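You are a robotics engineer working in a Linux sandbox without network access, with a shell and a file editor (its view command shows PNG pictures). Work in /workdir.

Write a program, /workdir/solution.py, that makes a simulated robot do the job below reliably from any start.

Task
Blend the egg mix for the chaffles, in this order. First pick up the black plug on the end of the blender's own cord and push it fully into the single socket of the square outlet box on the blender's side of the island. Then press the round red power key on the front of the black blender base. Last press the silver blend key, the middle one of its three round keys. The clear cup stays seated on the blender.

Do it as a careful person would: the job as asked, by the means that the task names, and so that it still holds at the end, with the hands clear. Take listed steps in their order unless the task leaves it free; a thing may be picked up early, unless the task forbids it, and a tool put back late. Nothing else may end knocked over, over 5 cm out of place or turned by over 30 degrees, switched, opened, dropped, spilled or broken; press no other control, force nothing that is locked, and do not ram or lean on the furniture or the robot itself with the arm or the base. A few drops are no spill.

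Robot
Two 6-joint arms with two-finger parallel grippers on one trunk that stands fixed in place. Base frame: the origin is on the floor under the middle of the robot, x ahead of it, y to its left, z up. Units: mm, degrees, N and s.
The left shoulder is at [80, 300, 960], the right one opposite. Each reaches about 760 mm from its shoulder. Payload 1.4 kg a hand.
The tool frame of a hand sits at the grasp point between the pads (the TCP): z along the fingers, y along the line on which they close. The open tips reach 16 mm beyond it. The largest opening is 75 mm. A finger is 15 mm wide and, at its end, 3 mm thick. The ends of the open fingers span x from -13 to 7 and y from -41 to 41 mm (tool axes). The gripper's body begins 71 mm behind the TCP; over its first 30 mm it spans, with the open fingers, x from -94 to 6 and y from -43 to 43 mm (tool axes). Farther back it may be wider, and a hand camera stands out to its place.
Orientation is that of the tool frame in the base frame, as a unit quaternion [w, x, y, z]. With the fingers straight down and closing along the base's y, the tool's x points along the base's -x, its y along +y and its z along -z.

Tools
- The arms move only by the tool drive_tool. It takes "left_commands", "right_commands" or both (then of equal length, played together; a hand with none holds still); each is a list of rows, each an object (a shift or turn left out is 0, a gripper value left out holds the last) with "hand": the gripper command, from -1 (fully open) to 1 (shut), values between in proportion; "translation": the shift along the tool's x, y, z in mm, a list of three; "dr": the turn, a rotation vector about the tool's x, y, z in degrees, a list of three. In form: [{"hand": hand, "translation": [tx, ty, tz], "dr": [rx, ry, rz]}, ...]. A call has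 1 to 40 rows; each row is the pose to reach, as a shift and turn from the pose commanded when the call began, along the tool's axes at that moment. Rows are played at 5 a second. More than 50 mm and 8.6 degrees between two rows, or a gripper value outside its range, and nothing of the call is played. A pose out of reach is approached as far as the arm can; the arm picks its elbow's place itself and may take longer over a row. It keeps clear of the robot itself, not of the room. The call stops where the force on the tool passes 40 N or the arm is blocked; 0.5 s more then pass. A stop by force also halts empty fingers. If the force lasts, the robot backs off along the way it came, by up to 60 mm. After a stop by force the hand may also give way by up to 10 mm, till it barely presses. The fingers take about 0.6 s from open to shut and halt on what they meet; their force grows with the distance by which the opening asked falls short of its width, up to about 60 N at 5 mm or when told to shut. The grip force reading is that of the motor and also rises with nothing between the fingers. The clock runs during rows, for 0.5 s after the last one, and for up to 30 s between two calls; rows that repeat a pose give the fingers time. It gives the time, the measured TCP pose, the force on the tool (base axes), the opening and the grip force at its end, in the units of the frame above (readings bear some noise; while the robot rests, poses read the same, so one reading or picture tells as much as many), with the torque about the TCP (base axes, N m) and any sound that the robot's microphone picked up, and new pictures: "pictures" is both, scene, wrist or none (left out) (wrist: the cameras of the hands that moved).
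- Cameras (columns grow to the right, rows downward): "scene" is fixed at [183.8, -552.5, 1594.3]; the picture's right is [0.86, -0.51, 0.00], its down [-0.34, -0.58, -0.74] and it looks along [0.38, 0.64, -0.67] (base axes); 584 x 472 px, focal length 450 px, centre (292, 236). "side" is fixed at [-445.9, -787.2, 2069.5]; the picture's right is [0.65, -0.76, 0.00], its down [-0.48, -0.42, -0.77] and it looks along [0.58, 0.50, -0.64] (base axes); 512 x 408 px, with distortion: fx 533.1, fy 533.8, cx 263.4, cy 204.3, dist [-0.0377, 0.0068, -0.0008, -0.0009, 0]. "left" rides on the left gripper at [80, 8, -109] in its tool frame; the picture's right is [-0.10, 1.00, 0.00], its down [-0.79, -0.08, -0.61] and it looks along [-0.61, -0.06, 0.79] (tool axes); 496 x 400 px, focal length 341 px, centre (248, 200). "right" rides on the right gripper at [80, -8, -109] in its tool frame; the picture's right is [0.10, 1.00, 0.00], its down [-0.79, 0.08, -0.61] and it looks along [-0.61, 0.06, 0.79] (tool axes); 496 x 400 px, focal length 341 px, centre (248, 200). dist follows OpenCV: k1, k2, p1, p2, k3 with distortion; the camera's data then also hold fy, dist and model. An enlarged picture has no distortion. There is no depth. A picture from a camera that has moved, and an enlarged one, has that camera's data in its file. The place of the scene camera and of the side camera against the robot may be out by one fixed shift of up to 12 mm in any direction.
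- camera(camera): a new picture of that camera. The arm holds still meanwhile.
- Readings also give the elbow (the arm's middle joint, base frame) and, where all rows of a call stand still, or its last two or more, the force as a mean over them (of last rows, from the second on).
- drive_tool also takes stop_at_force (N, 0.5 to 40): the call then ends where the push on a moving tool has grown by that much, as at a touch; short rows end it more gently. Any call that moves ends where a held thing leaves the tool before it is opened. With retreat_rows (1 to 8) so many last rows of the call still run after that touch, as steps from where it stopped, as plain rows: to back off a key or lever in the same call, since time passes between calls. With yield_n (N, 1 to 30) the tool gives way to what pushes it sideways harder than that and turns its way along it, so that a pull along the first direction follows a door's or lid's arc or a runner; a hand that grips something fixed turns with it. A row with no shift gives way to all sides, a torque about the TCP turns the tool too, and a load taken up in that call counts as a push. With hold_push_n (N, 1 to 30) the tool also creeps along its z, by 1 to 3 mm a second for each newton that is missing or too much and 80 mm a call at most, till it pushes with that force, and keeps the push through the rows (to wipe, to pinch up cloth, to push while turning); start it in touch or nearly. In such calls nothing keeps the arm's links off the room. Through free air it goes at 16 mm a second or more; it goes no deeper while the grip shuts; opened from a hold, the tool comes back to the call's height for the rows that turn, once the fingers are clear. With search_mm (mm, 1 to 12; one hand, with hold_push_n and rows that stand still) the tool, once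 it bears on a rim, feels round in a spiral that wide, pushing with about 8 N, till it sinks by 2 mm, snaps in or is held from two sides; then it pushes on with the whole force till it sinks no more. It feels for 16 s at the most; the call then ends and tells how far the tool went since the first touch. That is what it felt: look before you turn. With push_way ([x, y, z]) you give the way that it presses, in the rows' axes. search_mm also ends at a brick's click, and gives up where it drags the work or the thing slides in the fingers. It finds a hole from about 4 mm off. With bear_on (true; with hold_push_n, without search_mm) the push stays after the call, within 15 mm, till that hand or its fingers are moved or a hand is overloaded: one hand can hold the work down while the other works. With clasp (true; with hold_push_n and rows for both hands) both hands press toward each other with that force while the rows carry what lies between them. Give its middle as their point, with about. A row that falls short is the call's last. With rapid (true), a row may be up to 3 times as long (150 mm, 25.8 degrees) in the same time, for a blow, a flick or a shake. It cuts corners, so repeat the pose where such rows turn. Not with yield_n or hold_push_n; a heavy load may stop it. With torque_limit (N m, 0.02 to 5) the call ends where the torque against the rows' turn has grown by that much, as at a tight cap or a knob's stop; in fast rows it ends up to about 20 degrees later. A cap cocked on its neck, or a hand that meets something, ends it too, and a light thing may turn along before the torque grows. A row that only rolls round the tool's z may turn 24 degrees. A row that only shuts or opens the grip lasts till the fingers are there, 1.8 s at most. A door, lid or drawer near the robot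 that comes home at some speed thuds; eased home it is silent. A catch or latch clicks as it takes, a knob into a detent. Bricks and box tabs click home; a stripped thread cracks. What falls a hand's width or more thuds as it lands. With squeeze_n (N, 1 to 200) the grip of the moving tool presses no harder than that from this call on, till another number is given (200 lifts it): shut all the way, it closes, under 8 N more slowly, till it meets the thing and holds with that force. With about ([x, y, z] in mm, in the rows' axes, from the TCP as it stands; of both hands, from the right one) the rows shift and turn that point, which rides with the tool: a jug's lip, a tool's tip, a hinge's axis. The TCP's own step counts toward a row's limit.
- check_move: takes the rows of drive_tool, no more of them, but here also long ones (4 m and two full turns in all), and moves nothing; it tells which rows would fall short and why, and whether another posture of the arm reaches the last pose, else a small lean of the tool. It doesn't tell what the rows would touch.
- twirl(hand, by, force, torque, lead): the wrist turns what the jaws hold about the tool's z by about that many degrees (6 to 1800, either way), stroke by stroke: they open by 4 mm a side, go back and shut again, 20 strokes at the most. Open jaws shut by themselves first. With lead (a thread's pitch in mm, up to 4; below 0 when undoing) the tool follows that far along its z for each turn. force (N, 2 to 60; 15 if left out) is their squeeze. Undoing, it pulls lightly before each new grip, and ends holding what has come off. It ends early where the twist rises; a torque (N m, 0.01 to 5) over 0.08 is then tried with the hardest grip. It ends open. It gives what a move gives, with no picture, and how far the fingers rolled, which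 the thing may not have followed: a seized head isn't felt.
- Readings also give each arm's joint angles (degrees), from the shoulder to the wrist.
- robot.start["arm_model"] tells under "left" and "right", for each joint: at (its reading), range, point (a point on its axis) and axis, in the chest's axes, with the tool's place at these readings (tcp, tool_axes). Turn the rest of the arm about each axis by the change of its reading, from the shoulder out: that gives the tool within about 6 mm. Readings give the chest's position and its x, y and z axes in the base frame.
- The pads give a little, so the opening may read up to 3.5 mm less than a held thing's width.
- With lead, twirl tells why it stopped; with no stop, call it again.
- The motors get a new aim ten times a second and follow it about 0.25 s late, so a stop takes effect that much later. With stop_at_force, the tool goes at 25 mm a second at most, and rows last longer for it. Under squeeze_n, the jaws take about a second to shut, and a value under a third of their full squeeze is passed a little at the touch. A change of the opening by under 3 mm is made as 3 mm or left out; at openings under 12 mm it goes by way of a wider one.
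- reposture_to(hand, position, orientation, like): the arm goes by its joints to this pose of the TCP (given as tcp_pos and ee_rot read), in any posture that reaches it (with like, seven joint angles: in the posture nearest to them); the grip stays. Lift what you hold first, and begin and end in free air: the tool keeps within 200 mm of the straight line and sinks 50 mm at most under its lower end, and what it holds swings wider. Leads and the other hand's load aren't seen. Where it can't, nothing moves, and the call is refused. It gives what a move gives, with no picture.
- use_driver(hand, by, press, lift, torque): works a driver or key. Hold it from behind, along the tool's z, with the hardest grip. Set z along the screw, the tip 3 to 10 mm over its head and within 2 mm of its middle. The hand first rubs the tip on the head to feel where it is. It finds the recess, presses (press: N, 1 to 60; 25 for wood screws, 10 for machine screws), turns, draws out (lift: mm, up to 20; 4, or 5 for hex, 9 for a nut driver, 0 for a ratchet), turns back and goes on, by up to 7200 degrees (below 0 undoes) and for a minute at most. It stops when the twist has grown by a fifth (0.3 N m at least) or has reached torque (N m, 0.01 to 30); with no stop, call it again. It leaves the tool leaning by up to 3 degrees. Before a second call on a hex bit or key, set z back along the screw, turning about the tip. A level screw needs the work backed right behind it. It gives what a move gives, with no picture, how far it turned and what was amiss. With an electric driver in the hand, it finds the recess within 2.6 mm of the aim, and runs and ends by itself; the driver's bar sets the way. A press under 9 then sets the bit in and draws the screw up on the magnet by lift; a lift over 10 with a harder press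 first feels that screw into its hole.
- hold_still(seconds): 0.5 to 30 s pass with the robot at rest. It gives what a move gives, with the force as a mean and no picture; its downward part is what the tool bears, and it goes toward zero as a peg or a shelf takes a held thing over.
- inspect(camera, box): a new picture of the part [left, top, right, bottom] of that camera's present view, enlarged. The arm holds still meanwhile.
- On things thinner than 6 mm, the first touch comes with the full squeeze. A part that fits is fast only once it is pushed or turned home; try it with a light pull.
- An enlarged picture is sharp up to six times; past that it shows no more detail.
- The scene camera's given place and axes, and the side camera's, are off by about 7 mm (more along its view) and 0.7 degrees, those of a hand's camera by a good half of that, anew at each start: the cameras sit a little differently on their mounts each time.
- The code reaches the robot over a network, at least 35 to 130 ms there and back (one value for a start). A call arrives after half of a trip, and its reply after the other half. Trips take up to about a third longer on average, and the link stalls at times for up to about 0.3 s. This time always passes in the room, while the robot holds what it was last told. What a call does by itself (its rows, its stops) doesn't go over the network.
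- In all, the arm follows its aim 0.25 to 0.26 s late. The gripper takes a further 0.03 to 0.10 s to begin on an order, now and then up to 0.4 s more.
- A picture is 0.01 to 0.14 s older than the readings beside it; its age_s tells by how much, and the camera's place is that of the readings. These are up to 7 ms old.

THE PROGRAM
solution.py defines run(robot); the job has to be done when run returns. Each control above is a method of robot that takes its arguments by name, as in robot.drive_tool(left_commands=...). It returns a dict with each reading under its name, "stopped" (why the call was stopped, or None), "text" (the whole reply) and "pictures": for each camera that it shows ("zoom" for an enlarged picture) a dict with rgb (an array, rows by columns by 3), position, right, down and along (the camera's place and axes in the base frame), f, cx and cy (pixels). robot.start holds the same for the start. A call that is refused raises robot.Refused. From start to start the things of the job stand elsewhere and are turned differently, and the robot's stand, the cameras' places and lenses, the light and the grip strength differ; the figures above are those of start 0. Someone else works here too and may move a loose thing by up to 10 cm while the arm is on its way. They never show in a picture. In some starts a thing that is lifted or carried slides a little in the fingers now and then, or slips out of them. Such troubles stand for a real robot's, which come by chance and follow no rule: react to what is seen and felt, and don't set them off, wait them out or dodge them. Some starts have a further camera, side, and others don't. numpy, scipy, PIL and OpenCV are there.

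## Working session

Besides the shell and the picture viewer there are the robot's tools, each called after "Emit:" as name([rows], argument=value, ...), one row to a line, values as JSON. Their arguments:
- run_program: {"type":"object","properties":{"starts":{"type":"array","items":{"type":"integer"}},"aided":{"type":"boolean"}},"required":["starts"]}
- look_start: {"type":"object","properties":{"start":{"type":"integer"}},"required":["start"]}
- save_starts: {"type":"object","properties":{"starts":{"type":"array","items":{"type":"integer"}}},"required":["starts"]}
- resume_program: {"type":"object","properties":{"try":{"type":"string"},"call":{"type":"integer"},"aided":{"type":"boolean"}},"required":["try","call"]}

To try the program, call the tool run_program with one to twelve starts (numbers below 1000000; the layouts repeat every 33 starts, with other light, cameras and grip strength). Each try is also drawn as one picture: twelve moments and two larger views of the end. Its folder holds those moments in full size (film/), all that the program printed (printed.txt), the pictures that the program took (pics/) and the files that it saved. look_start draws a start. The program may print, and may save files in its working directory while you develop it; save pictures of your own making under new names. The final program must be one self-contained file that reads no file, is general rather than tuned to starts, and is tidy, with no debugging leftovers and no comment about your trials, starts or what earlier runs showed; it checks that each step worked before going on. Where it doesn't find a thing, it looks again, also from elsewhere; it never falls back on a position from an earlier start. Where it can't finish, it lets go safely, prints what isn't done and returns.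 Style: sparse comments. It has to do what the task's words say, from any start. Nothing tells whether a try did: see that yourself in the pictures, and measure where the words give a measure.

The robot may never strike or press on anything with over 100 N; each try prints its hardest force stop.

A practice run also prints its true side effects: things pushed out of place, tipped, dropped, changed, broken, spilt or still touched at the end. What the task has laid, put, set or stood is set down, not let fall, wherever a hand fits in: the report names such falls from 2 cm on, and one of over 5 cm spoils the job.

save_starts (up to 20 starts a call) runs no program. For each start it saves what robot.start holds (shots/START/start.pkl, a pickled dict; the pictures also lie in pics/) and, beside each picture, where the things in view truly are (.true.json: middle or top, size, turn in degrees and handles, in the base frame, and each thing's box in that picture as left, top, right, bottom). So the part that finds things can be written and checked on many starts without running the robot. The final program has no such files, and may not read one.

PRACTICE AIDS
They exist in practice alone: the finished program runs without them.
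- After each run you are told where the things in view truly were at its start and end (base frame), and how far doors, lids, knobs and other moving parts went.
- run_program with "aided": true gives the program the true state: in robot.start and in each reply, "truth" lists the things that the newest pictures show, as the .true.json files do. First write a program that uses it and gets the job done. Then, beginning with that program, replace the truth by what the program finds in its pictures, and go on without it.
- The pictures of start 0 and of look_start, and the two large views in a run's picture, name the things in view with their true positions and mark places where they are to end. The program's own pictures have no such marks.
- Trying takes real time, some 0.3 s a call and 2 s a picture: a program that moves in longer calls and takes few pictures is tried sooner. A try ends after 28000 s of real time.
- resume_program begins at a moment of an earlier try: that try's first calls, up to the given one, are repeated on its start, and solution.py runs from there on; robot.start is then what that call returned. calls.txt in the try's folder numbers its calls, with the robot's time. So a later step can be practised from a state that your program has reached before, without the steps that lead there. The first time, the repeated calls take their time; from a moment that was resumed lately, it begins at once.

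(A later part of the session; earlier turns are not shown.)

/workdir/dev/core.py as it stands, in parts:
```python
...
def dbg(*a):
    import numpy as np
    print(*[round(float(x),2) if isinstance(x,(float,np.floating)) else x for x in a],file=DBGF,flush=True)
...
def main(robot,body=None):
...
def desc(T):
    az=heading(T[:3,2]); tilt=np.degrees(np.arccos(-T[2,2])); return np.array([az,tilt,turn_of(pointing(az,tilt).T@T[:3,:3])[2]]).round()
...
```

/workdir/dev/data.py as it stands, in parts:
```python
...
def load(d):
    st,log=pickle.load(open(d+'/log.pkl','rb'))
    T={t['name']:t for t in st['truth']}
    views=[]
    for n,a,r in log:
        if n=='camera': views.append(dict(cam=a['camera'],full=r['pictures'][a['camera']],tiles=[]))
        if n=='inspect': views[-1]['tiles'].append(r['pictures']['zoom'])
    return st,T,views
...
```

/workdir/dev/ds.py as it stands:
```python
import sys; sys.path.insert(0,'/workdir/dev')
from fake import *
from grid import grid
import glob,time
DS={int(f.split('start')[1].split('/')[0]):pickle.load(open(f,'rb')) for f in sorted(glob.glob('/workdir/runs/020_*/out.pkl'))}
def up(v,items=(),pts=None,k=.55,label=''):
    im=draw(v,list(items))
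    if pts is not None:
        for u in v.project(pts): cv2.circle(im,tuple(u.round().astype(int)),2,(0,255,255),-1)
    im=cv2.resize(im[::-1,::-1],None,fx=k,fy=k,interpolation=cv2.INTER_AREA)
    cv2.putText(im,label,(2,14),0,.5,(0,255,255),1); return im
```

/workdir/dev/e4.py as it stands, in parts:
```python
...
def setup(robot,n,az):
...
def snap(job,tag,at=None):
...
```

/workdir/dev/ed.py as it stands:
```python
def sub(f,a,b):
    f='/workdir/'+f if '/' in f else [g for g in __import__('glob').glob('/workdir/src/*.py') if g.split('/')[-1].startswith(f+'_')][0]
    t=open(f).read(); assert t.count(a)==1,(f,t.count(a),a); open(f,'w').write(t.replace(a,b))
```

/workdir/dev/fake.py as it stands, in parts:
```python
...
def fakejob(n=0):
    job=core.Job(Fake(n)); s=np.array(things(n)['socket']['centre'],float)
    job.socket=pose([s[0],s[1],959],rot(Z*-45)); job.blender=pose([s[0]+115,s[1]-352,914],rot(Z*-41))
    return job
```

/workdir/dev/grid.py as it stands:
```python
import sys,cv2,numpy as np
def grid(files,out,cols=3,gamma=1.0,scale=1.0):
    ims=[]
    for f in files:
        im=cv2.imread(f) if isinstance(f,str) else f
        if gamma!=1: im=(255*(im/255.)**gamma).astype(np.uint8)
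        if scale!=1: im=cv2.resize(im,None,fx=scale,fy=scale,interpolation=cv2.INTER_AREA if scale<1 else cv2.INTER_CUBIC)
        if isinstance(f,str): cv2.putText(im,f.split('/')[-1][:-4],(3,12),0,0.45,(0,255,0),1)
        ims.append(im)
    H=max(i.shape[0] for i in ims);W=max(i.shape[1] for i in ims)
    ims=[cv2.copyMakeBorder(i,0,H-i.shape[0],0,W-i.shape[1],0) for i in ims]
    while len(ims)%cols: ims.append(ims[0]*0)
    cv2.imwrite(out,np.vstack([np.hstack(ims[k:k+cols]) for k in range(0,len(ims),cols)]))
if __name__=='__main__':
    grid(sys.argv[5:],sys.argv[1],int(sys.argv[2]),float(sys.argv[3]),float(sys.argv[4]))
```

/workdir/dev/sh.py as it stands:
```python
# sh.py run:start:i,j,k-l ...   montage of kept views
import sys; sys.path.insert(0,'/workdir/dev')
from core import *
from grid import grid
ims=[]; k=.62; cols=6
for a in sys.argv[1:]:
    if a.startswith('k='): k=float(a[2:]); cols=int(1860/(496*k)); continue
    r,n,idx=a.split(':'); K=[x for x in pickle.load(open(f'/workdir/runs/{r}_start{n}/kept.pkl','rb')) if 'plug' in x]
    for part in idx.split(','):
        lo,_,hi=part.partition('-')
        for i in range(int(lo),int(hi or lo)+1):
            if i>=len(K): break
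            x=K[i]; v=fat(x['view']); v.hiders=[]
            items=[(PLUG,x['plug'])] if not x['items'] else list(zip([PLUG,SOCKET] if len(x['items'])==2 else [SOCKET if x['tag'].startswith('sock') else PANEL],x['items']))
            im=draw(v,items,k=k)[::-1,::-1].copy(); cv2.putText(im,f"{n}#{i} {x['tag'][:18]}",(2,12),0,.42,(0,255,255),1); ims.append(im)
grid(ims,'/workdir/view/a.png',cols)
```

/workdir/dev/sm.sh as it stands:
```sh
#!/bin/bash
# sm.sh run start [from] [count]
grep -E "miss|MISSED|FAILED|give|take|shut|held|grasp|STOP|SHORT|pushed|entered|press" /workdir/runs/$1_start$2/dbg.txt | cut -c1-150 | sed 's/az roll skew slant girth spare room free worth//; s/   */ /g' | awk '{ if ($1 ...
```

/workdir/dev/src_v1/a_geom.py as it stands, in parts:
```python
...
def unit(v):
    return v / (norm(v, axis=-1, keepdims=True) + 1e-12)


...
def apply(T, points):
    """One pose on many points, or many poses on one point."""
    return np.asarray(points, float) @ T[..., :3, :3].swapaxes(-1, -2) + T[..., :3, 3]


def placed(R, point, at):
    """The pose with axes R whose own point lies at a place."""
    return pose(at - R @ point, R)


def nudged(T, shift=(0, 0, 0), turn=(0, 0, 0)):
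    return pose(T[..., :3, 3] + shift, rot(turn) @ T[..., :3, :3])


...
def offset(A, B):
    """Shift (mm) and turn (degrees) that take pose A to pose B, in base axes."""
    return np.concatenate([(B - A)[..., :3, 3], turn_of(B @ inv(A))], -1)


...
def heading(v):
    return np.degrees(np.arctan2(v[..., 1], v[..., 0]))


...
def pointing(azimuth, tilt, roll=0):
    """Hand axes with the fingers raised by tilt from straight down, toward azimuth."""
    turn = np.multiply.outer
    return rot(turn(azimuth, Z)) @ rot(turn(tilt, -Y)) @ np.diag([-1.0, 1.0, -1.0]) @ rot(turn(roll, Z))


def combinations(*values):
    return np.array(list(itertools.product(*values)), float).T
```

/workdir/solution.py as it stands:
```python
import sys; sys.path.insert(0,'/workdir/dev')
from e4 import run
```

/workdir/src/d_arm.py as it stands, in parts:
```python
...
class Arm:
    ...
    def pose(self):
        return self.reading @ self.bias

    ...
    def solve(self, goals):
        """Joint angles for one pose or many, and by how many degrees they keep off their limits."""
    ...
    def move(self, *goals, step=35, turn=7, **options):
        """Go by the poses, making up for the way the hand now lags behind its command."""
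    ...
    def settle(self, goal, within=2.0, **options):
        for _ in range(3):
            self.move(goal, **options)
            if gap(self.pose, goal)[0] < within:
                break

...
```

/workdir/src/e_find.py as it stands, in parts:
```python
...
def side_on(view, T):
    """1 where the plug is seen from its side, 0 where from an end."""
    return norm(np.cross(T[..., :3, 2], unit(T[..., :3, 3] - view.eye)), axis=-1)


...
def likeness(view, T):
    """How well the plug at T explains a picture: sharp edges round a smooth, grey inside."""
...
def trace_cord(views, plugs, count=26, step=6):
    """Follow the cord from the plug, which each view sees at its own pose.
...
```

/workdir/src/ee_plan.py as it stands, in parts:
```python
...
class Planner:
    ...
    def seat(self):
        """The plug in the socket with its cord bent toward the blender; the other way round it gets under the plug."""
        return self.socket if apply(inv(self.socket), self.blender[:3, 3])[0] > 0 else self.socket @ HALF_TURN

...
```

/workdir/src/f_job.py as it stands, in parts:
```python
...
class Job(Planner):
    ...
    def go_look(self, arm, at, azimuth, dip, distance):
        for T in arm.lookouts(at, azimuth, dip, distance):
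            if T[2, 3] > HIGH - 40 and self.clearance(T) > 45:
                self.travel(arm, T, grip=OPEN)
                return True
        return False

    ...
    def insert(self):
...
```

```bash
cd /workdir/dev; cat fake.py | head -40; cat > t13.py <<'E'
from ds import *
job=fakejob(0); L=job.left
print(L.range)
for sx,sy in ((554,243),(624,278),(660,384),(554,384),(660,243)):
    job.socket=pose([sx,sy,959],rot(Z*-45)); job.blender=pose([sx+115,sy-352,914],rot(Z*-41))
    print('socket',sx,sy)
    for az in (0,90):
        held=inv(placed(pointing(az,58),PAD,WAIST))
        for d in ([20,-200,170],[20,-130,170],[20,-130,130],[0,0,170],[0,0,130],[0,0,100]):
            T=nudged(job.seat,np.array(d,float))@inv(held); s=''
            for lean in (0,15,30):
                for turn in ((0,) if az==0 else (0,-30)):
                    P=nudged(T,turn=Z*turn)@pose(R=rot(Y*lean)); j,m=L.solve(P); s+=f' | tilt {desc(P)[1]} az {desc(P)[0]} {m:.0f}'
            print('  ',az,d,s,j.round())
E
python t13.py | cut -c1-220 | sed -n 1,29p
```

```text
import sys; sys.path.insert(0,'/workdir/dev')
from core import *
import core
class Fake:
    def __init__(s,n=0): s.start=pickle.load(open(f'/workdir/shots/{n}/start.pkl','rb')); s.truth={}; s.clock=0
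def things(n):
    j=json.load(open(f'/workdir/shots/{n}/pics/000_scene.true.json'))
    return {t['name']:t for t in (j if isinstance(j,list) else j['things'])}
def fakejob(n=0):
    job=core.Job(Fake(n)); s=np.array(things(n)['socket']['centre'],float)
    job.socket=pose([s[0],s[1],959],rot(Z*-45)); job.blender=pose([s[0]+115,s[1]-352,914],rot(Z*-41))
    return job
calib left 0.94 [-1.6  1.4 -2.6  0.   0.1 -0. ]
calib right 0.96 [-0.4  0.6 -3.6  0.   0.1 -0. ]
[[-148.  173.]
 [ -88.  118.]
 [   2.  175.]
 [ -88.   88.]
 [   2.  178.]
 [-118.  118.]]
socket 554 243
   0 [20, -200, 170]  | tilt 58.0 az -45.0 -100 | tilt 43.0 az -45.0 -100 | tilt 28.0 az -45.0 -100 [ 25.  38.  33.  73.  81. -16.]
   0 [20, -130, 170]  | tilt 58.0 az -45.0 19 | tilt 43.0 az -45.0 -100 | tilt 28.0 az -45.0 -100 [ 18.  37.  33.  74.  78. -23.]
   0 [20, -130, 130]  | tilt 58.0 az -45.0 41 | tilt 43.0 az -45.0 -100 | tilt 28.0 az -45.0 -100 [ 18.  40.  33.  74.  78. -24.]
   0 [0, 0, 170]  | tilt 58.0 az -45.0 22 | tilt 43.0 az -45.0 -100 | tilt 28.0 az -45.0 -100 [  3.  33.  33.  76.  72. -38.]
   0 [0, 0, 130]  | tilt 58.0 az -45.0 35 | tilt 43.0 az -45.0 -100 | tilt 28.0 az -45.0 -100 [  3.  37.  33.  77.  72. -38.]
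   0 [0, 0, 100]  | tilt 58.0 az -45.0 43 | tilt 43.0 az -45.0 13 | tilt 28.0 az -45.0 -100 [  3.  39.  33.  78.  72. -38.]
   90 [20, -200, 170]  | tilt 58.0 az 45.0 -100 | tilt 58.0 az 15.0 -100 | tilt 43.0 az 45.0 -100 | tilt 43.0 az 15.0 -100 | tilt 28.0 az 45.0 -100 | tilt 28.0 az 15.0 -100 [ 30.  39.  33.  74. 108.  40.]
   90 [20, -130, 170]  | tilt 58.0 az 45.0 -100 | tilt 58.0 az 15.0 -100 | tilt 43.0 az 45.0 -100 | tilt 43.0 az 15.0 -100 | tilt 28.0 az 45.0 -100 | tilt 28.0 az 15.0 -100 [ 23.  37.  33.  74. 106.  34.]
   90 [20, -130, 130]  | tilt 58.0 az 45.0 -100 | tilt 58.0 az 15.0 27 | tilt 43.0 az 45.0 -100 | tilt 43.0 az 15.0 -100 | tilt 28.0 az 45.0 -100 | tilt 28.0 az 15.0 -100 [ 23.  40.  33.  74. 107.  34.]
   90 [0, 0, 170]  | tilt 58.0 az 45.0 -100 | tilt 58.0 az 15.0 37 | tilt 43.0 az 45.0 -100 | tilt 43.0 az 15.0 -100 | tilt 28.0 az 45.0 -100 | tilt 28.0 az 15.0 -100 [  9.  33.  33.  75. 101.  21.]
   90 [0, 0, 130]  | tilt 58.0 az 45.0 14 | tilt 58.0 az 15.0 48 | tilt 43.0 az 45.0 -100 | tilt 43.0 az 15.0 15 | tilt 28.0 az 45.0 -100 | tilt 28.0 az 15.0 -100 [  9.  36.  33.  76. 101.  22.]
   90 [0, 0, 100]  | tilt 58.0 az 45.0 24 | tilt 58.0 az 15.0 55 | tilt 43.0 az 45.0 -100 | tilt 43.0 az 15.0 26 | tilt 28.0 az 45.0 -100 | tilt 28.0 az 15.0 -100 [  9.  39.  33.  78. 101.  22.]
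socket 624 278
   0 [20, -200, 170]  | tilt 58.0 az -45.0 -100 | tilt 43.0 az -45.0 -100 | tilt 28.0 az -45.0 -100 [ 18.  42.  33.  73.  79. -20.]
   0 [20, -130, 170]  | tilt 58.0 az -45.0 -100 | tilt 43.0 az -45.0 -100 | tilt 28.0 az -45.0 -100 [ 12.  41.  33.  73.  77. -26.]
   0 [20, -130, 130]  | tilt 58.0 az -45.0 -100 | tilt 43.0 az -45.0 -100 | tilt 28.0 az -45.0 -100 [ 12.  43.  33.  73.  76. -27.]
   0 [0, 0, 170]  | tilt 58.0 az -45.0 -100 | tilt 43.0 az -45.0 -100 | tilt 28.0 az -45.0 -100 [ -1.  38.  33.  74.  71. -39.]
   0 [0, 0, 130]  | tilt 58.0 az -45.0 -100 | tilt 43.0 az -45.0 -100 | tilt 28.0 az -45.0 -100 [ -1.  41.  33.  74.  71. -41.]
   0 [0, 0, 100]  | tilt 58.0 az -45.0 19 | tilt 43.0 az -45.0 -100 | tilt 28.0 az -45.0 -100 [ -1.  44.  33.  74.  71. -42.]
   90 [20, -200, 170]  | tilt 58.0 az 45.0 -100 | tilt 58.0 az 15.0 -100 | tilt 43.0 az 45.0 -100 | tilt 43.0 az 15.0 -100 | tilt 28.0 az 45.0 -100 | tilt 28.0 az 15.0 -100 [ 23.  42.  33.  73. 105.  33.]
```

```bash
cd /workdir/dev; cat > p1.py <<'E'
from ed import sub
sub('f','''        """Carry the plug along the blender's side and then over the socket; gives the hands whose cameras see it."""
        left = self.left
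        over = nudged(self.seat, Z * 48) @ inv(left.held)
        if gap(left.pose, over)[0] > 60:
            ways = [nudged(over, self.blender[:3, 0] * along + self.blender[:3, 1] * -0.3 * along + Z * 40) for along in (130, 90, 50, 0)]
            left.move(nudged(left.pose, Z * max(0, ways[0][2, 3] - left.pose[2, 3])),
                      next((T for T in ways if left.solve(T)[1] > 3), ways[-1]), nudged(over, Z * 15), step=30)
        left.settle(over, 6)
''','''        """Bring the plug over the socket; gives the hands whose cameras see it.

        It goes high, which draws the cord onto the worktop and leaves it trailing behind the plug.
        """
        left = self.left
        seated = self.seat @ inv(left.held)
        halfway = nudged(seated, apply(self.blender, CORD_EXIT) / 2 - self.seat[:3, 3] / 2)
        left.move(left.raised(left.pose, WORKTOP + 215), left.raised(halfway, WORKTOP + 225),
                  left.raised(seated, WORKTOP + 180), nudged(seated, Z * 70), step=30)
        over = nudged(seated, Z * 38)
        left.settle(over, 6)
''')
sub('d','''    def play(self, poses''','''    def raised(self, T, height):
        """A pose in reach over T, as near to a height as can be; the fingers may point up a little more."""
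        lower, pitch = combinations(range(0, 101, 10), (0, 8, 16, 24))
        poses = nudged(T, np.outer(height - lower - T[2, 3], Z), np.outer(pitch, unit(np.cross(T[:3, 2], Z))))
        return poses[np.argmin(lower + 1.5 * pitch + 1e3 * (self.solve(poses)[1] < 6))]

    def play(self, poses''')
sub('cc','''BASE_BEHIND_KEYS = 94
''','''BASE_BEHIND_KEYS = 94
CORD_EXIT = (-93, 5, 10)                  # in the blender's frame
''')
E
python p1.py
cat > e5.py <<'E'
from e4 import *
def body(robot):
    job=setup(robot,13,90); left=job.left
    job.go_look(job.right,job.seat[:3,3]+[0,-30,60],62,22,400)
    snap(job,'start')
    seated = job.seat @ inv(left.held)
    halfway = nudged(seated, apply(job.blender, CORD_EXIT) / 2 - job.seat[:3, 3] / 2)
    for tag,T in (('up',left.raised(left.pose, WORKTOP + 215)),('half',left.raised(halfway, WORKTOP + 225)),('over',left.raised(seated, WORKTOP + 180)),('70',nudged(seated, Z * 70)),('38',nudged(seated, Z * 38))):
        dbg(T[:3,3],desc(T)); left.move(T,step=30); snap(job,tag)
def run(robot): core.main(robot,body)
E
cd ..; sed -i 's/e4/e5/' solution.py
```

```text
(no output)
```

Emit:
resume_program(try="022_start13", call=72, aided=true)

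```text
start 13: the program ran to its end; ended at 117 s after 20 calls; force stops 0; side effects: blender plug is still touched; blender cord is still touched; picture: runs/024_start13/film.png
truly, at the start (base frame, mm): blender plug middle [669.0, 80.0, 947.0], turned -31.0 degrees; socket middle [660.0, 313.0, 948.0], turned 135.0 degrees; power key middle [691.0, -86.0, 1016.0], slid to -0.0 (shut 0.0, open 2.0); blend key middle [718.0, -110.0, 1016.0], slid to -0.0 (shut 0.0, open 2.0); blender cord middle [685.0, 137.0, 936.0]; pulse key middle [745.0, -134.0, 1016.0], slid to -0.0 (shut 0.0, open 2.0); measuring jug middle [783.0, 387.0, 986.0], turned 135.0 degrees
truly, at the end (base frame, mm): blender plug middle [659.0, 310.0, 1007.0], turned 136.0 degrees; socket middle [660.0, 313.0, 948.0], turned 135.0 degrees; power key middle [691.0, -86.0, 1016.0], slid to -0.0 (shut 0.0, open 2.0); blend key middle [718.0, -110.0, 1016.0], slid to -0.0 (shut 0.0, open 2.0); blender cord middle [662.0, 214.0, 958.0]; measuring jug middle [783.0, 387.0, 986.0], turned 135.0 degrees; blender lid middle [792.0, -25.0, 1107.0], turned 139.0 degrees; blender base middle [775.0, -38.0, 1020.0], turned 139.0 degrees; pulse key middle [745.0, -134.0, 1016.0], slid to -0.0 (shut 0.0, open 2.0); blender cup middle [792.0, -25.0, 1195.0], turned 139.0 degrees
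truly, parts that move: power key slides from 0 (shut) to 2 (open) mm: -0 at the start, -0 to -0 on the way, -0 at the end; blend key slides from 0 (shut) to 2 (open) mm: -0 at the start, -0 to -0 on the way, -0 at the end; pulse key slides from 0 (shut) to 2 (open) mm: -0 at the start, -0 to -0 on the way, -0 at the end
```

View /workdir/runs/024_start13/cord.png

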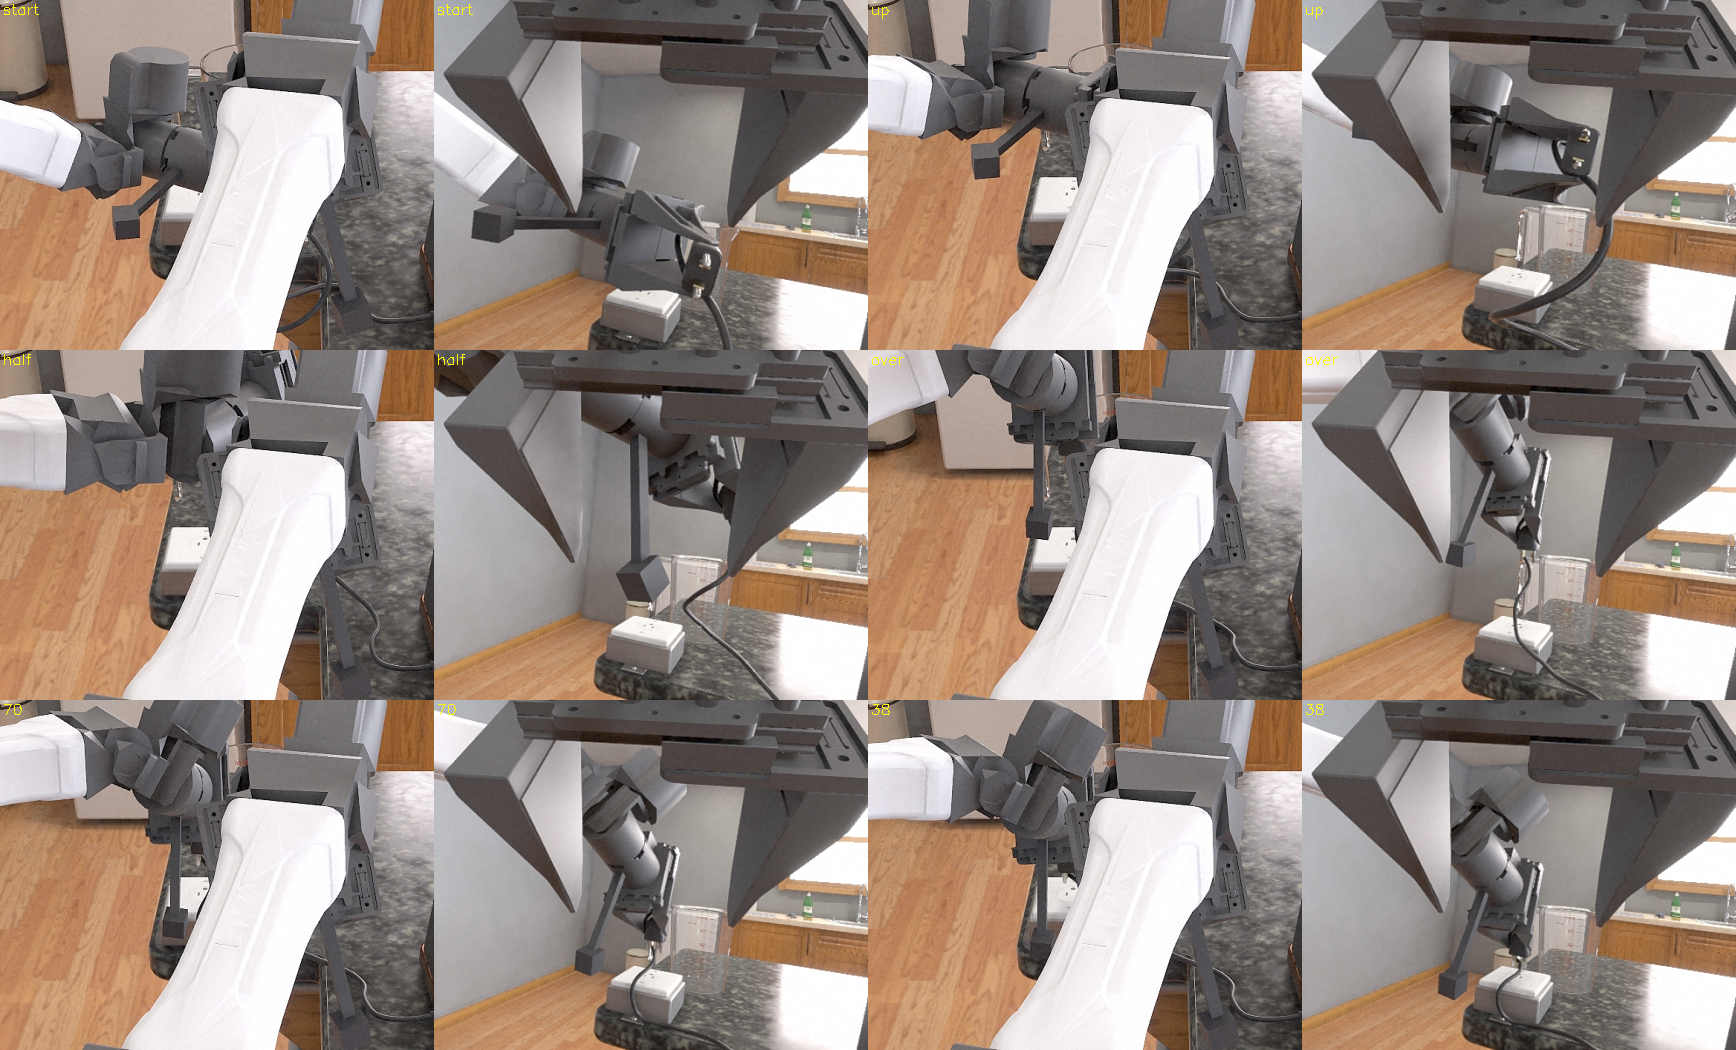

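```bash
cd /workdir; cat runs/024_start13/dbg.txt | cut -c1-140
```

```text
calib left 0.93 [-4.8 -0.2 -5.8 -0.   0.1  0. ]
calib right 0.94 [-1.6 -1.4 -4.   0.1  0.1 -0.1]
100s #0 see left 0.86 0.73 off [ 1.9  3.2  2.1  5.9 -0.8 -5.3] at [ 581.3   81.9 1069.4] yaw -66 tilt 86 | true [ 584.   82. 1063.] 127.0 87
   held [-3.2 -2.7  0. ] 62.99 [-1.   0.1 -0.1]
start [ 576.6   92.1 1068. ] [-67.  86. -94.] 32.2
[ 576.6   92.1 1129. ] [-67.  86. -94.]
up [ 574.8   90.8 1128.5] [-67.  86. -94.] 32.2
[ 676.1  163.8 1139. ] [39. 87. -6.]
half [ 652.   149.1 1146. ] [ 18.  84. -22.] 32.2
[ 650.8  308.4 1094. ] [39. 63. -6.]
over [ 652.2  301.1 1098.7] [38. 64. -7.] 32.2
[ 650.8  308.4 1048.1] [39. 63. -6.]
70 [ 654.7  308.3 1039.1] [39. 62. -6.] 32.4
[ 650.8  308.4 1016.1] [39. 63. -6.]
38 [ 651.9  309.3 1017. ] [39. 63. -7.] 32.4
cpu 2.74 real 457.66 heard []
```

```bash
cd /workdir; grep -h -o " shut [0-9.]*" runs/0{13,14,15,16,17,18,19,21,22}_*/dbg.txt | awk '{print $2}' | sort -n | tr '\n' ' '; echo; dev/sm.sh 022 15 1 12; dev/sm.sh 022 0 1 14; dev/sm.sh 022 6 1 24; cd dev; python sh.py k=.62 022:15:0-1,6-9 022:0:0-1,6-9
```

```text
0.0 0.0 0.0 18.9 18.9 18.9 19.0 19.0 19.0 19.1 19.1 19.1 19.2 19.2 19.2 19.2 22.2 22.2 22.2 22.2 22.4 22.4 22.4 22.5 22.6 22.6 26.1 28.2 28.8 29.0 29.1 29.1 29.2 29.2 29.2 29.4 29.4 29.4 29.4 29.4 29.5 29.6 29.7 30.5 32.0 33.3 
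 grasp [-50. 0. 15.1 -24. 32. 21. 42.3 -0.2 -15.9]
 grasp [-50. 0. 8.8 -29.7 32. 21.8 29. 0.9 -14.6]
[17.9 0.5 136.7]
 grasp [-54. 0. 1.3 -31.8 32. 17.7 16.7 -0.4 -14.5]
[0.6 1.7 22.8][2.2 8.2 17.4][-1.1-5.5 -8.2] [-1.8-5.2 -9.6] [-4.5-7.8 2.4] 
46s shut 0.0 | true [616. 123. 928.] 57.0 67
MISSED the fingers did not close squarely on the plug
 grasp [-22. 0. 11.3 -33.5 32. 24.2 3.7 3. -14.2]
 grasp [-10. 15. 13.7 -18.4 32. 27.2 11.1 2.5 -18. ]
[5.5 -9.8 190.4]
 grasp [-34. 0. 11.9 -14.8 32. 25.5 11.1 2.9 -18.1]
[-14.-13.6 62.8] [-12.59. 15.8] [8.1 0.8 -8.4]
 grasp [-86. 15. 15. 59.5 32. 14. 5.5 -1.4 5.5]
 grasp [-82. 0. 21.1 60.2 32. 15.3 13.4 -8. -13.1]
[32.5 40.6 137.6]
 grasp [-82. 0. 17.2 61.3 32. 25. 6.2 -5.5 3.7]
[3.1 6.7 39.6][10.61.9 40.7] [7.8 2.6 36.[7.8 2.5 36.[7.7 2.5 36.
STOP left stopped in row 2 (left hand): the arm was blocked (hand on something outside); the commanded pose is now the measured one
MISSED the plug gives way before the fingers
 grasp [ 6. 0. 6.1 -47.2 20. 47.8 5.9 18.8 3.1]
MISSED the plug has turned away
 grasp [ 6. 0. 5.6 -47.4 20. 47.7 6.2 18.8 3.7]
MISSED the plug has turned away
 grasp [-38. 0. 2.5 56.3 20. 57.9 20.3 17.7 38.3]
 grasp [-38. 0. 3.1 58.7 20. 57.8 17. 17.1 38.2]
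[11.714.3 71.9] 
 grasp [-38. 0. 3.1 58.4 20. 58.4 16.9 17.1 38.4]
[-1.42.7 42.8] [2.4 -5.6 15.8][-1.50.7 -0.2] 
34s shut 19.0 | true [633. 52. 947.] 145.0 2
 held [ 0.4 -0.1 -2.7] 57.22 [0. 1. 0.]
MISSED the plug cannot be seen over the socket
MISSED the plug cannot be seen over the socket
MISSED the plug cannot be seen over the socket
 grasp [-14. 30. 8.3 91.4 20. 55.9 7.5 21.7 -0.1]
 grasp [-14. 30. 8.9 86.9 20. 53.8 10.9 19.8 -0.1]
[18.31.4 92.1] 
 grasp [-14. 30. 9.2 92.4 20. 53.3 9.7 22.1 -0.5]
[-5.47.2 41.4] [-3.63. 11.2] [1.1 1.2 -0.5]
110s shut 19.0 | true [632. 25. 944.] 168.0 46
 held [ 1.3 0. -2.6] 93.72 [-0. 1. -0.]
 give L [-32. 91. -61.] R [55. 70. -0.] cord [0.5 0.7 0.5] hook [ 0.8 -0.6 -0. ] [ 584.7 -14.5 1043.7] 5
 held [ 0.7 -0.1 -0.5] 94.76 [-0. 1. -0.]
[10.6-1. 79.7] [3.3 5.4 34.5][-1.1-1.5 16.4] [3.3 2.5 -1.9][-0.3-0.6 -1.9] 
136s shut 30.5 | true [ 600. 9. 1045.] 148.0 63
MISSED the fingers did not close squarely on the plug
 give L [-30. 90. -86.] R [55. 70. 0.] cord [0.6 0.8 0.1] hook [ 0.8 -0.6 -0. ] [ 586. -12.7 1039.9] 5
 held [ 0.8 -0.1 -0.9] 93.37 [-0. 1. 0.]grep: runs/021_*/dbg.txt: No such file or directory
```

View /workdir/view/a.png

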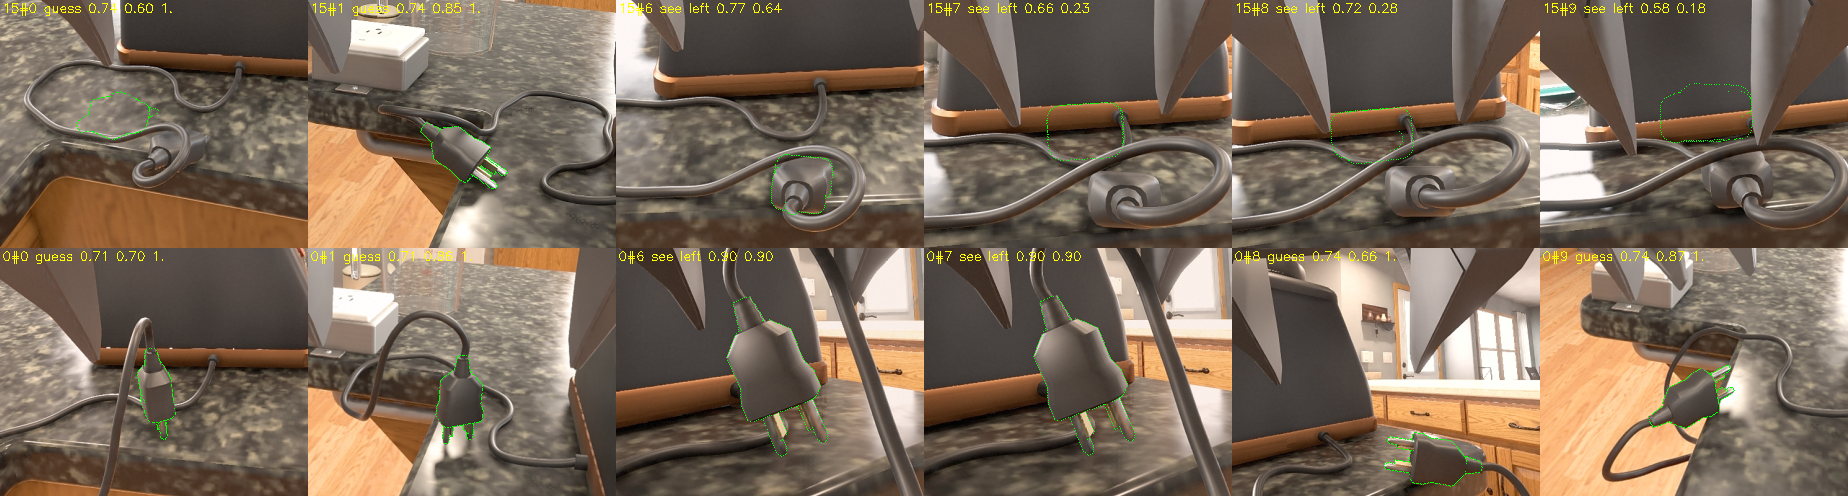

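```bash
cd /workdir; grep -l "slipped" runs/*/dbg.txt; grep -A3 -B1 "turned away" runs/022_start0/dbg.txt | cut -c1-200 | head -12; grep -h -o "side effects.*" runs/*/printed.txt | head -3; cd dev; cat > t14.py <<'E'
from ds import *
ims=[]
for n in (48,50,51,61):
    e=DS[n]; T,own,_=pickle.load(open('/tmp/own.pkl','rb'))[n]; vs=[fat(d['wide']) for d in e['views'][:2]]
    print(n,[round(likeness(v,T),2) for v,T in zip(vs,own)],[round(float(side_on(v,T)),2) for v,T in zip(vs,own)],offset(*own),e['truth']['blender plug'])
    cord,ev=trace_cord(vs,own,36)
    print(np.c_[cord,ev*10][::3].round().astype(int).tolist(), apply(inv(e['blender']),own[1][:3,3]))
    for v,T in zip(vs,own): ims.append(up(v,[(PLUG,T)],apply(T,cord),k=.75,label=str(n)))
    for d in e['views'][2:]: ims.append(up(fat(d['wide']),k=.75,label=f"{d['side']} {d['turn']}"))
    while len(ims)%5: ims.append(ims[-1]*0)
grid(ims,'/workdir/view/a.png',5)
E
python t14.py
```

```text
runs/022_start18/dbg.txt
67s #14 see left 0.89 0.72 off [-0.3 -0.2  0.2  0.3 -0.1  0.1] at [528.6   9.9 930. ] yaw -33 tilt 97 | true [531.  11. 928.] 144.0 99
MISSED the plug has turned away
75s #15 guess 0.75 0.66 1.19 x-9 at [528.9   9.5 930.1] yaw 148 tilt 97 | true [531.  11. 928.] 144.0 99
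75s #16 guess 0.75 0.87 1.19 x-9 at [533.4  18.9 925.2] yaw 141 tilt 98 | true [531.  11. 928.] 144.0 99
75s #17 guess 0.66 0.11 0.76 x11 at [562.9  30.2 914.3] yaw -78 tilt 85 | true [531.  11. 928.] 144.0 99
--
88s #21 see left 0.89 0.74 off [-0.1  1.2  0.3  0.1  0.3 -0.7] at [528.8  10.9 930.6] yaw -33 tilt 97 | true [531.  11. 928.] 144.0 99
MISSED the plug has turned away
95s #22 guess 0.76 0.68 1.19 x-9 at [528.7   9.7 928.7] yaw 153 tilt 97 | true [531.  11. 928.] 144.0 99
95s #23 guess 0.76 0.89 1.19 x-9 at [533.3  18.1 925.3] yaw 138 tilt 98 | true [531.  11. 928.] 144.0 99
95s #24 guess 0.66 0.13 0.76 x-6 at [559.3  47.2 921. ] yaw -82 tilt 87 | true [531.  11. 928.] 144.0 99
48 [np.float32(0.43), np.float32(0.79)] [0.48, 1.0] [ -6.8   5.1 -15.5   1.1  -1.7  -5.7] {'name': 'blender plug', 'centre': [600.0, 139.0, 929.0], 'size': [32.0, 20.0, 67.0], 'yaw': 33.0, 'tilt': 67, 'foot_top_z': [906.0, 951.0]}
[[-1, 0, 54, 2], [4, 0, 71, 2], [19, 4, 76, 5], [25, 16, 65, 5], [20, 21, 50, 4], [9, 21, 35, 4], [-6, 16, 27, 6], [-22, 10, 20, 5], [-37, 2, 15, 4], [-53, -4, 11, 4], [-71, -5, 13, 5], [-89, -6, 16, 5]] [-195.2   -2.3  -11.3]
50 [np.float32(0.58), np.float32(0.85)] [0.54, 0.99] [-11.3  -8.7  10.4   5.9  -0.6   3.6] {'name': 'blender plug', 'centre': [640.0, 163.0, 928.0], 'size': [32.0, 20.0, 67.0], 'yaw': 53.0, 'tilt': 67, 'foot_top_z': [906.0, 951.0]}
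[[1, 1, 54, 4], [12, 5, 67, 4], [28, 9, 73, 5], [42, 18, 69, 5], [43, 25, 54, 2], [31, 24, 41, 4], [20, 20, 28, 5], [7, 14, 17, 6], [-7, 8, 7, 5], [-22, 0, 3, 4], [-35, -6, 15, 7], [-45, -11, 28, 3]] [-181.    51.     8.9]
51 [np.float32(0.83), np.float32(0.85)] [0.85, 0.89] [ 3.4 -5.4  1.3  0.5 -0.4  2. ] {'name': 'blender plug', 'centre': [540.0, -25.0, 929.0], 'size': [32.0, 20.0, 67.0], 'yaw': 129.0, 'tilt': 95, 'foot_top_z': [909.0, 949.0]}
[[0, 0, 54, 4], [-5, 1, 71, 4], [-21, 0, 79, 4], [-37, -6, 75, 2], [-46, -18, 65, 4], [-52, -29, 52, 4], [-56, -38, 37, 4], [-64, -43, 22, 3], [-73, -40, 6, 3], [-79, -31, -7, 3], [-82, -19, -21, 3], [-85, -7, -34, 3]] [-174.9  -85.1   19.6]
61 [np.float32(0.73), np.float32(0.79)] [0.73, 0.96] [ 5.9  2.9  3.7  0.3 -0.3  3.2] {'name': 'blender plug', 'centre': [569.0, 7.0, 930.0], 'size': [32.0, 20.0, 67.0], 'yaw': -109.0, 'tilt': 93, 'foot_top_z': [909.0, 950.0]}
[[0, 0, 54, 3], [-5, 1, 71, 6], [-20, 5, 81, 5], [-37, 8, 80, 3], [-48, 11, 66, 4], [-58, 12, 51, 3], [-66, 16, 36, 3], [-74, 22, 21, 4], [-86, 27, 8, 2], [-100, 30, -2, 3], [-116, 30, -11, 4], [-132, 28, -18, 4]] [-174.   -96.5   23.1]
```

View /workdir/view/a.png

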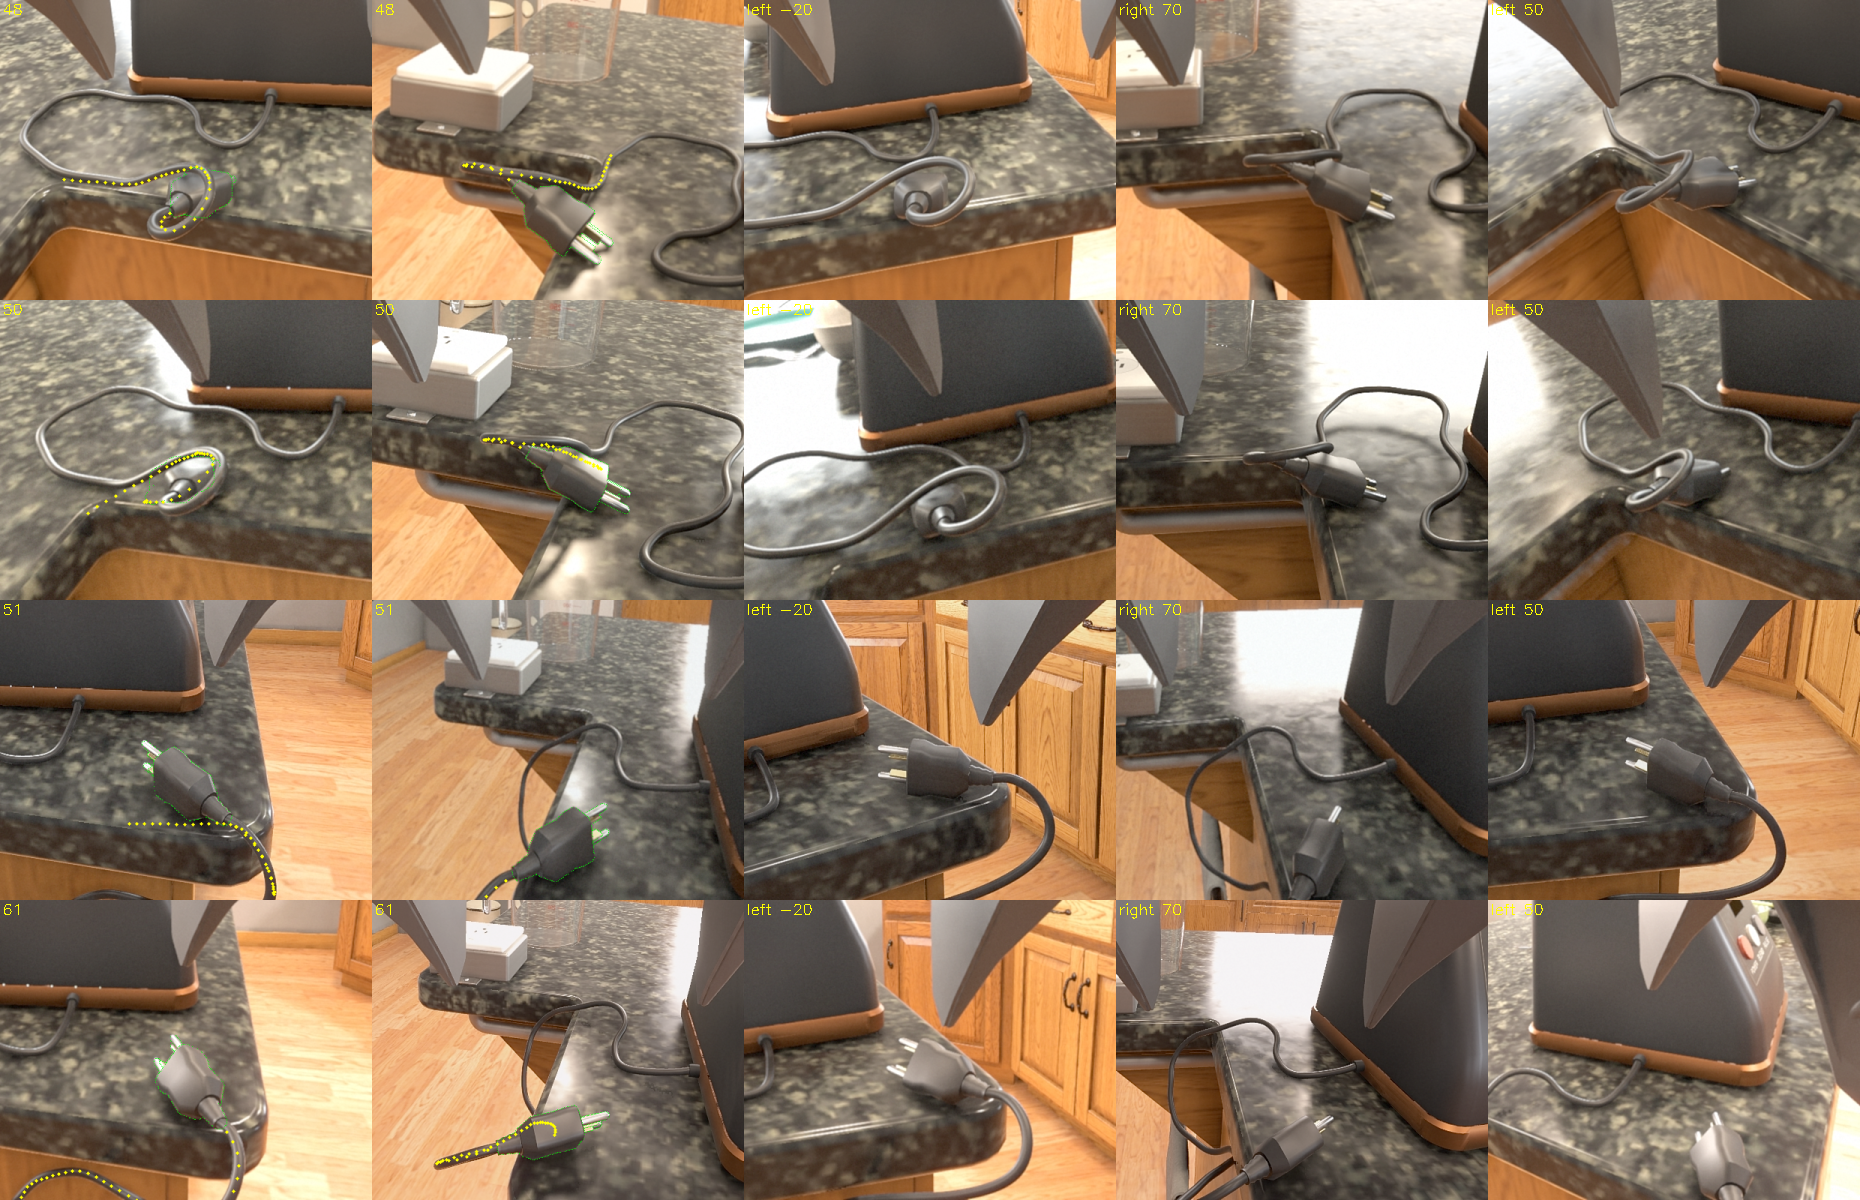

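```bash
cd /workdir/dev; cat > t15.py <<'E'
from ds import *
out={}
for n,e in DS.items():
    T,own,_=pickle.load(open('/tmp/own.pkl','rb'))[n]; vs=[fat(d['wide']) for d in e['views'][:2]]
    cord,ev=trace_cord(vs,own,30); turn=HALF_TURN if cord[4,0]<0 else np.eye(4); sure=np.argmax(np.cumsum(ev-.27))+1
    plug=own[1]@turn; c=apply(turn,cord)
    q=Rotation.from_matrix(plug[:3,:3]).as_quat(); tau=(2*np.degrees(np.arctan2(q[2],q[3]))+135)%360-135
    print(n,n%33,'tau %.0f'%tau,'sure',sure,'wrap',heading(c[[8,12,16,20,24,28]]).round(),'r',norm(c[[8,12,16,20,24,28],:2],axis=1).round(),[round(float(likeness(v,T)),2) for v,T in zip(vs,own)])
    out[n]=(own,cord,ev)
pickle.dump(out,open('/tmp/tr.pkl','wb'))
E
python t15.py; grep -B8 "turned away" ../runs/022_start0/dbg.txt | cut -c1-170 | head -9
```

```text
33 0 tau 169 sure 30 wrap [-23. -30. -34. -36. -39. -43.] r [33. 50. 59. 63. 72. 89.] [0.67, 0.87]
35 2 tau 58 sure 30 wrap [-1.  1.  4.  7.  9. 10.] r [ 31.  50.  61.  73.  86. 104.] [0.72, 0.82]
36 3 tau -62 sure 30 wrap [20. 27. 29. 29. 27. 26.] r [ 32.  41.  50.  70.  93. 116.] [0.8, 0.84]
37 4 tau 109 sure 30 wrap [-15. -24. -25. -28. -29. -34.] r [29. 49. 63. 73. 83. 95.] [0.84, 0.74]
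46 13 tau 150 sure 29 wrap [-15. -21. -27. -31. -34. -40.] r [32. 51. 60. 69. 80. 91.] [0.8, 0.81]
47 14 tau 33 sure 30 wrap [ 3.  9. 12. 12. 13. 16.] r [34. 47. 58. 73. 86. 98.] [0.75, 0.75]
48 15 tau 214 sure 30 wrap [  28.   49.   88.  150.  178. -174.] r [29. 28. 21. 22. 40. 62.] [0.43, 0.79]
50 17 tau -132 sure 30 wrap [  21.   30.   39.   54.  132. -176.] r [41. 52. 38. 20. 10. 27.] [0.58, 0.85]
51 18 tau 192 sure 29 wrap [ 4. 17. 28. 33. 35. 36.] r [33. 51. 65. 76. 86. 97.] [0.83, 0.85]
53 20 tau 188 sure 30 wrap [-25. -33. -38. -43. -49. -54.] r [33. 48. 56. 58. 62. 75.] [0.71, 0.87]
61 28 tau 130 sure 30 wrap [-12. -12. -13. -15. -18. -20.] r [32. 49. 62. 74. 84. 97.] [0.73, 0.79]
63 30 tau -117 sure 30 wrap [ 29.  44.  66. 106. 141. 153.] r [30. 36. 30. 23. 34. 53.] [0.83, 0.85]
51s #8 guess 0.74 0.66 1.18 x-9 at [528.8  10.1 929.8] yaw 146 tilt 97 | true [531.  11. 928.] 144.0 99
51s #9 guess 0.74 0.87 1.18 x-9 at [532.2  17.3 925.2] yaw 136 tilt 99 | true [531.  11. 928.] 144.0 99
51s #10 guess 0.59 0.60 0.81 x6 at [728.5  11.7 943. ] yaw -174 tilt 50 | true [531.  11. 928.] 144.0 99
51s #11 guess 0.59 0.31 0.81 x6 at [722.    9.4 915.8] yaw -175 tilt 48 | true [531.  11. 928.] 144.0 99
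51s #12 guess 0.56 0.59 0.91 x-12 at [528.7   8.6 929.7] yaw -119 tilt 91 | true [531.  11. 928.] 144.0 99
51s #13 guess 0.56 0.52 0.91 x-12 at [547.6 -29.5 902.5] yaw -89 tilt 83 | true [531.  11. 928.] 144.0 99
  grasp az roll skew slant girth spare room free worth [  6.    0.    6.1 -47.2  20.   47.8   5.9  18.8   3.1]
67s #14 see left 0.89 0.72 off [-0.3 -0.2  0.2  0.3 -0.1  0.1] at [528.6   9.9 930. ] yaw -33 tilt 97 | true [531.  11. 928.] 144.0 99
MISSED the plug has turned away
```

```bash
cd /workdir; awk '$2>49 && $2<70' runs/022_start0/calls.txt | tr '\n' ';'; ls runs/022_start0/pics | sed -n 1,70p | tr '\n' ' '; python - <<'E'
import pickle,sys
sys.path.insert(0,'/workdir/dev')
from core import *
K=[x for x in pickle.load(open('/workdir/runs/022_start0/kept.pkl','rb')) if 'plug' in x]
x=K[14]; print(x['tag'],desc(x['view']['hand']),x['view']['hand'][:3,3],x['plug'][:3,:3])
E
```

```text
43 51.3 s drive_tool;44 51.4 s inspect;45 52.9 s inspect;46 55.3 s inspect;47 55.4 s inspect;48 58.0 s inspect;49 58.0 s inspect;50 60.5 s inspect;51 60.6 s inspect;52 66.4 s drive_tool;53 67.4 s drive_tool;54 67.5 s inspect;55 68.9 s drive_tool;56 69.9 s drive_tool;000_left.json 000_left.png 000_right.json 000_right.png 000_scene.json 000_scene.png 000_side.json 000_side.png 005_left.json 005_left.png 006_zoom.json 006_zoom.png 008_right.json 008_right.png 009_zoom.json 009_zoom.png 013_zoom.json 013_zoom.png 014_zoom.json 014_zoom.png 016_zoom.json 016_zoom.png 017_zoom.json 017_zoom.png 021_zoom.json 021_zoom.png 024_zoom.json 024_zoom.png 028_zoom.json 028_zoom.png 033_zoom.json 033_zoom.png 037_zoom.json 037_zoom.png 042_zoom.json 042_zoom.png 053_zoom.json 053_zoom.png 054_zoom.json 054_zoom.png 055_zoom.json 055_zoom.png 056_zoom.json 056_zoom.png 057_zoom.json 057_zoom.png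 059_zoom.json 059_zoom.png 060_zoom.json 060_zoom.png 061_zoom.json 061_zoom.png 065_zoom.json 065_zoom.png 072_zoom.json 072_zoom.png 073_zoom.json 073_zoom.png 074_zoom.json 074_zoom.png 076_zoom.json 076_zoom.png 077_zoom.json 077_zoom.png 078_zoom.json 078_zoom.png 079_zoom.json 079_zoom.png 080_zoom.json 080_zoom.png see left 0.89 0.72 off [-0.3 -0.2  0.2  0.3 -0.1  0.1] [-82.  59.  -6.] [ 579.2   81.6 1001.9] [[ 0.1  0.1 -1. ]
 [-0.1 -1.  -0.1]
 [-1.   0.1 -0.1]]
```

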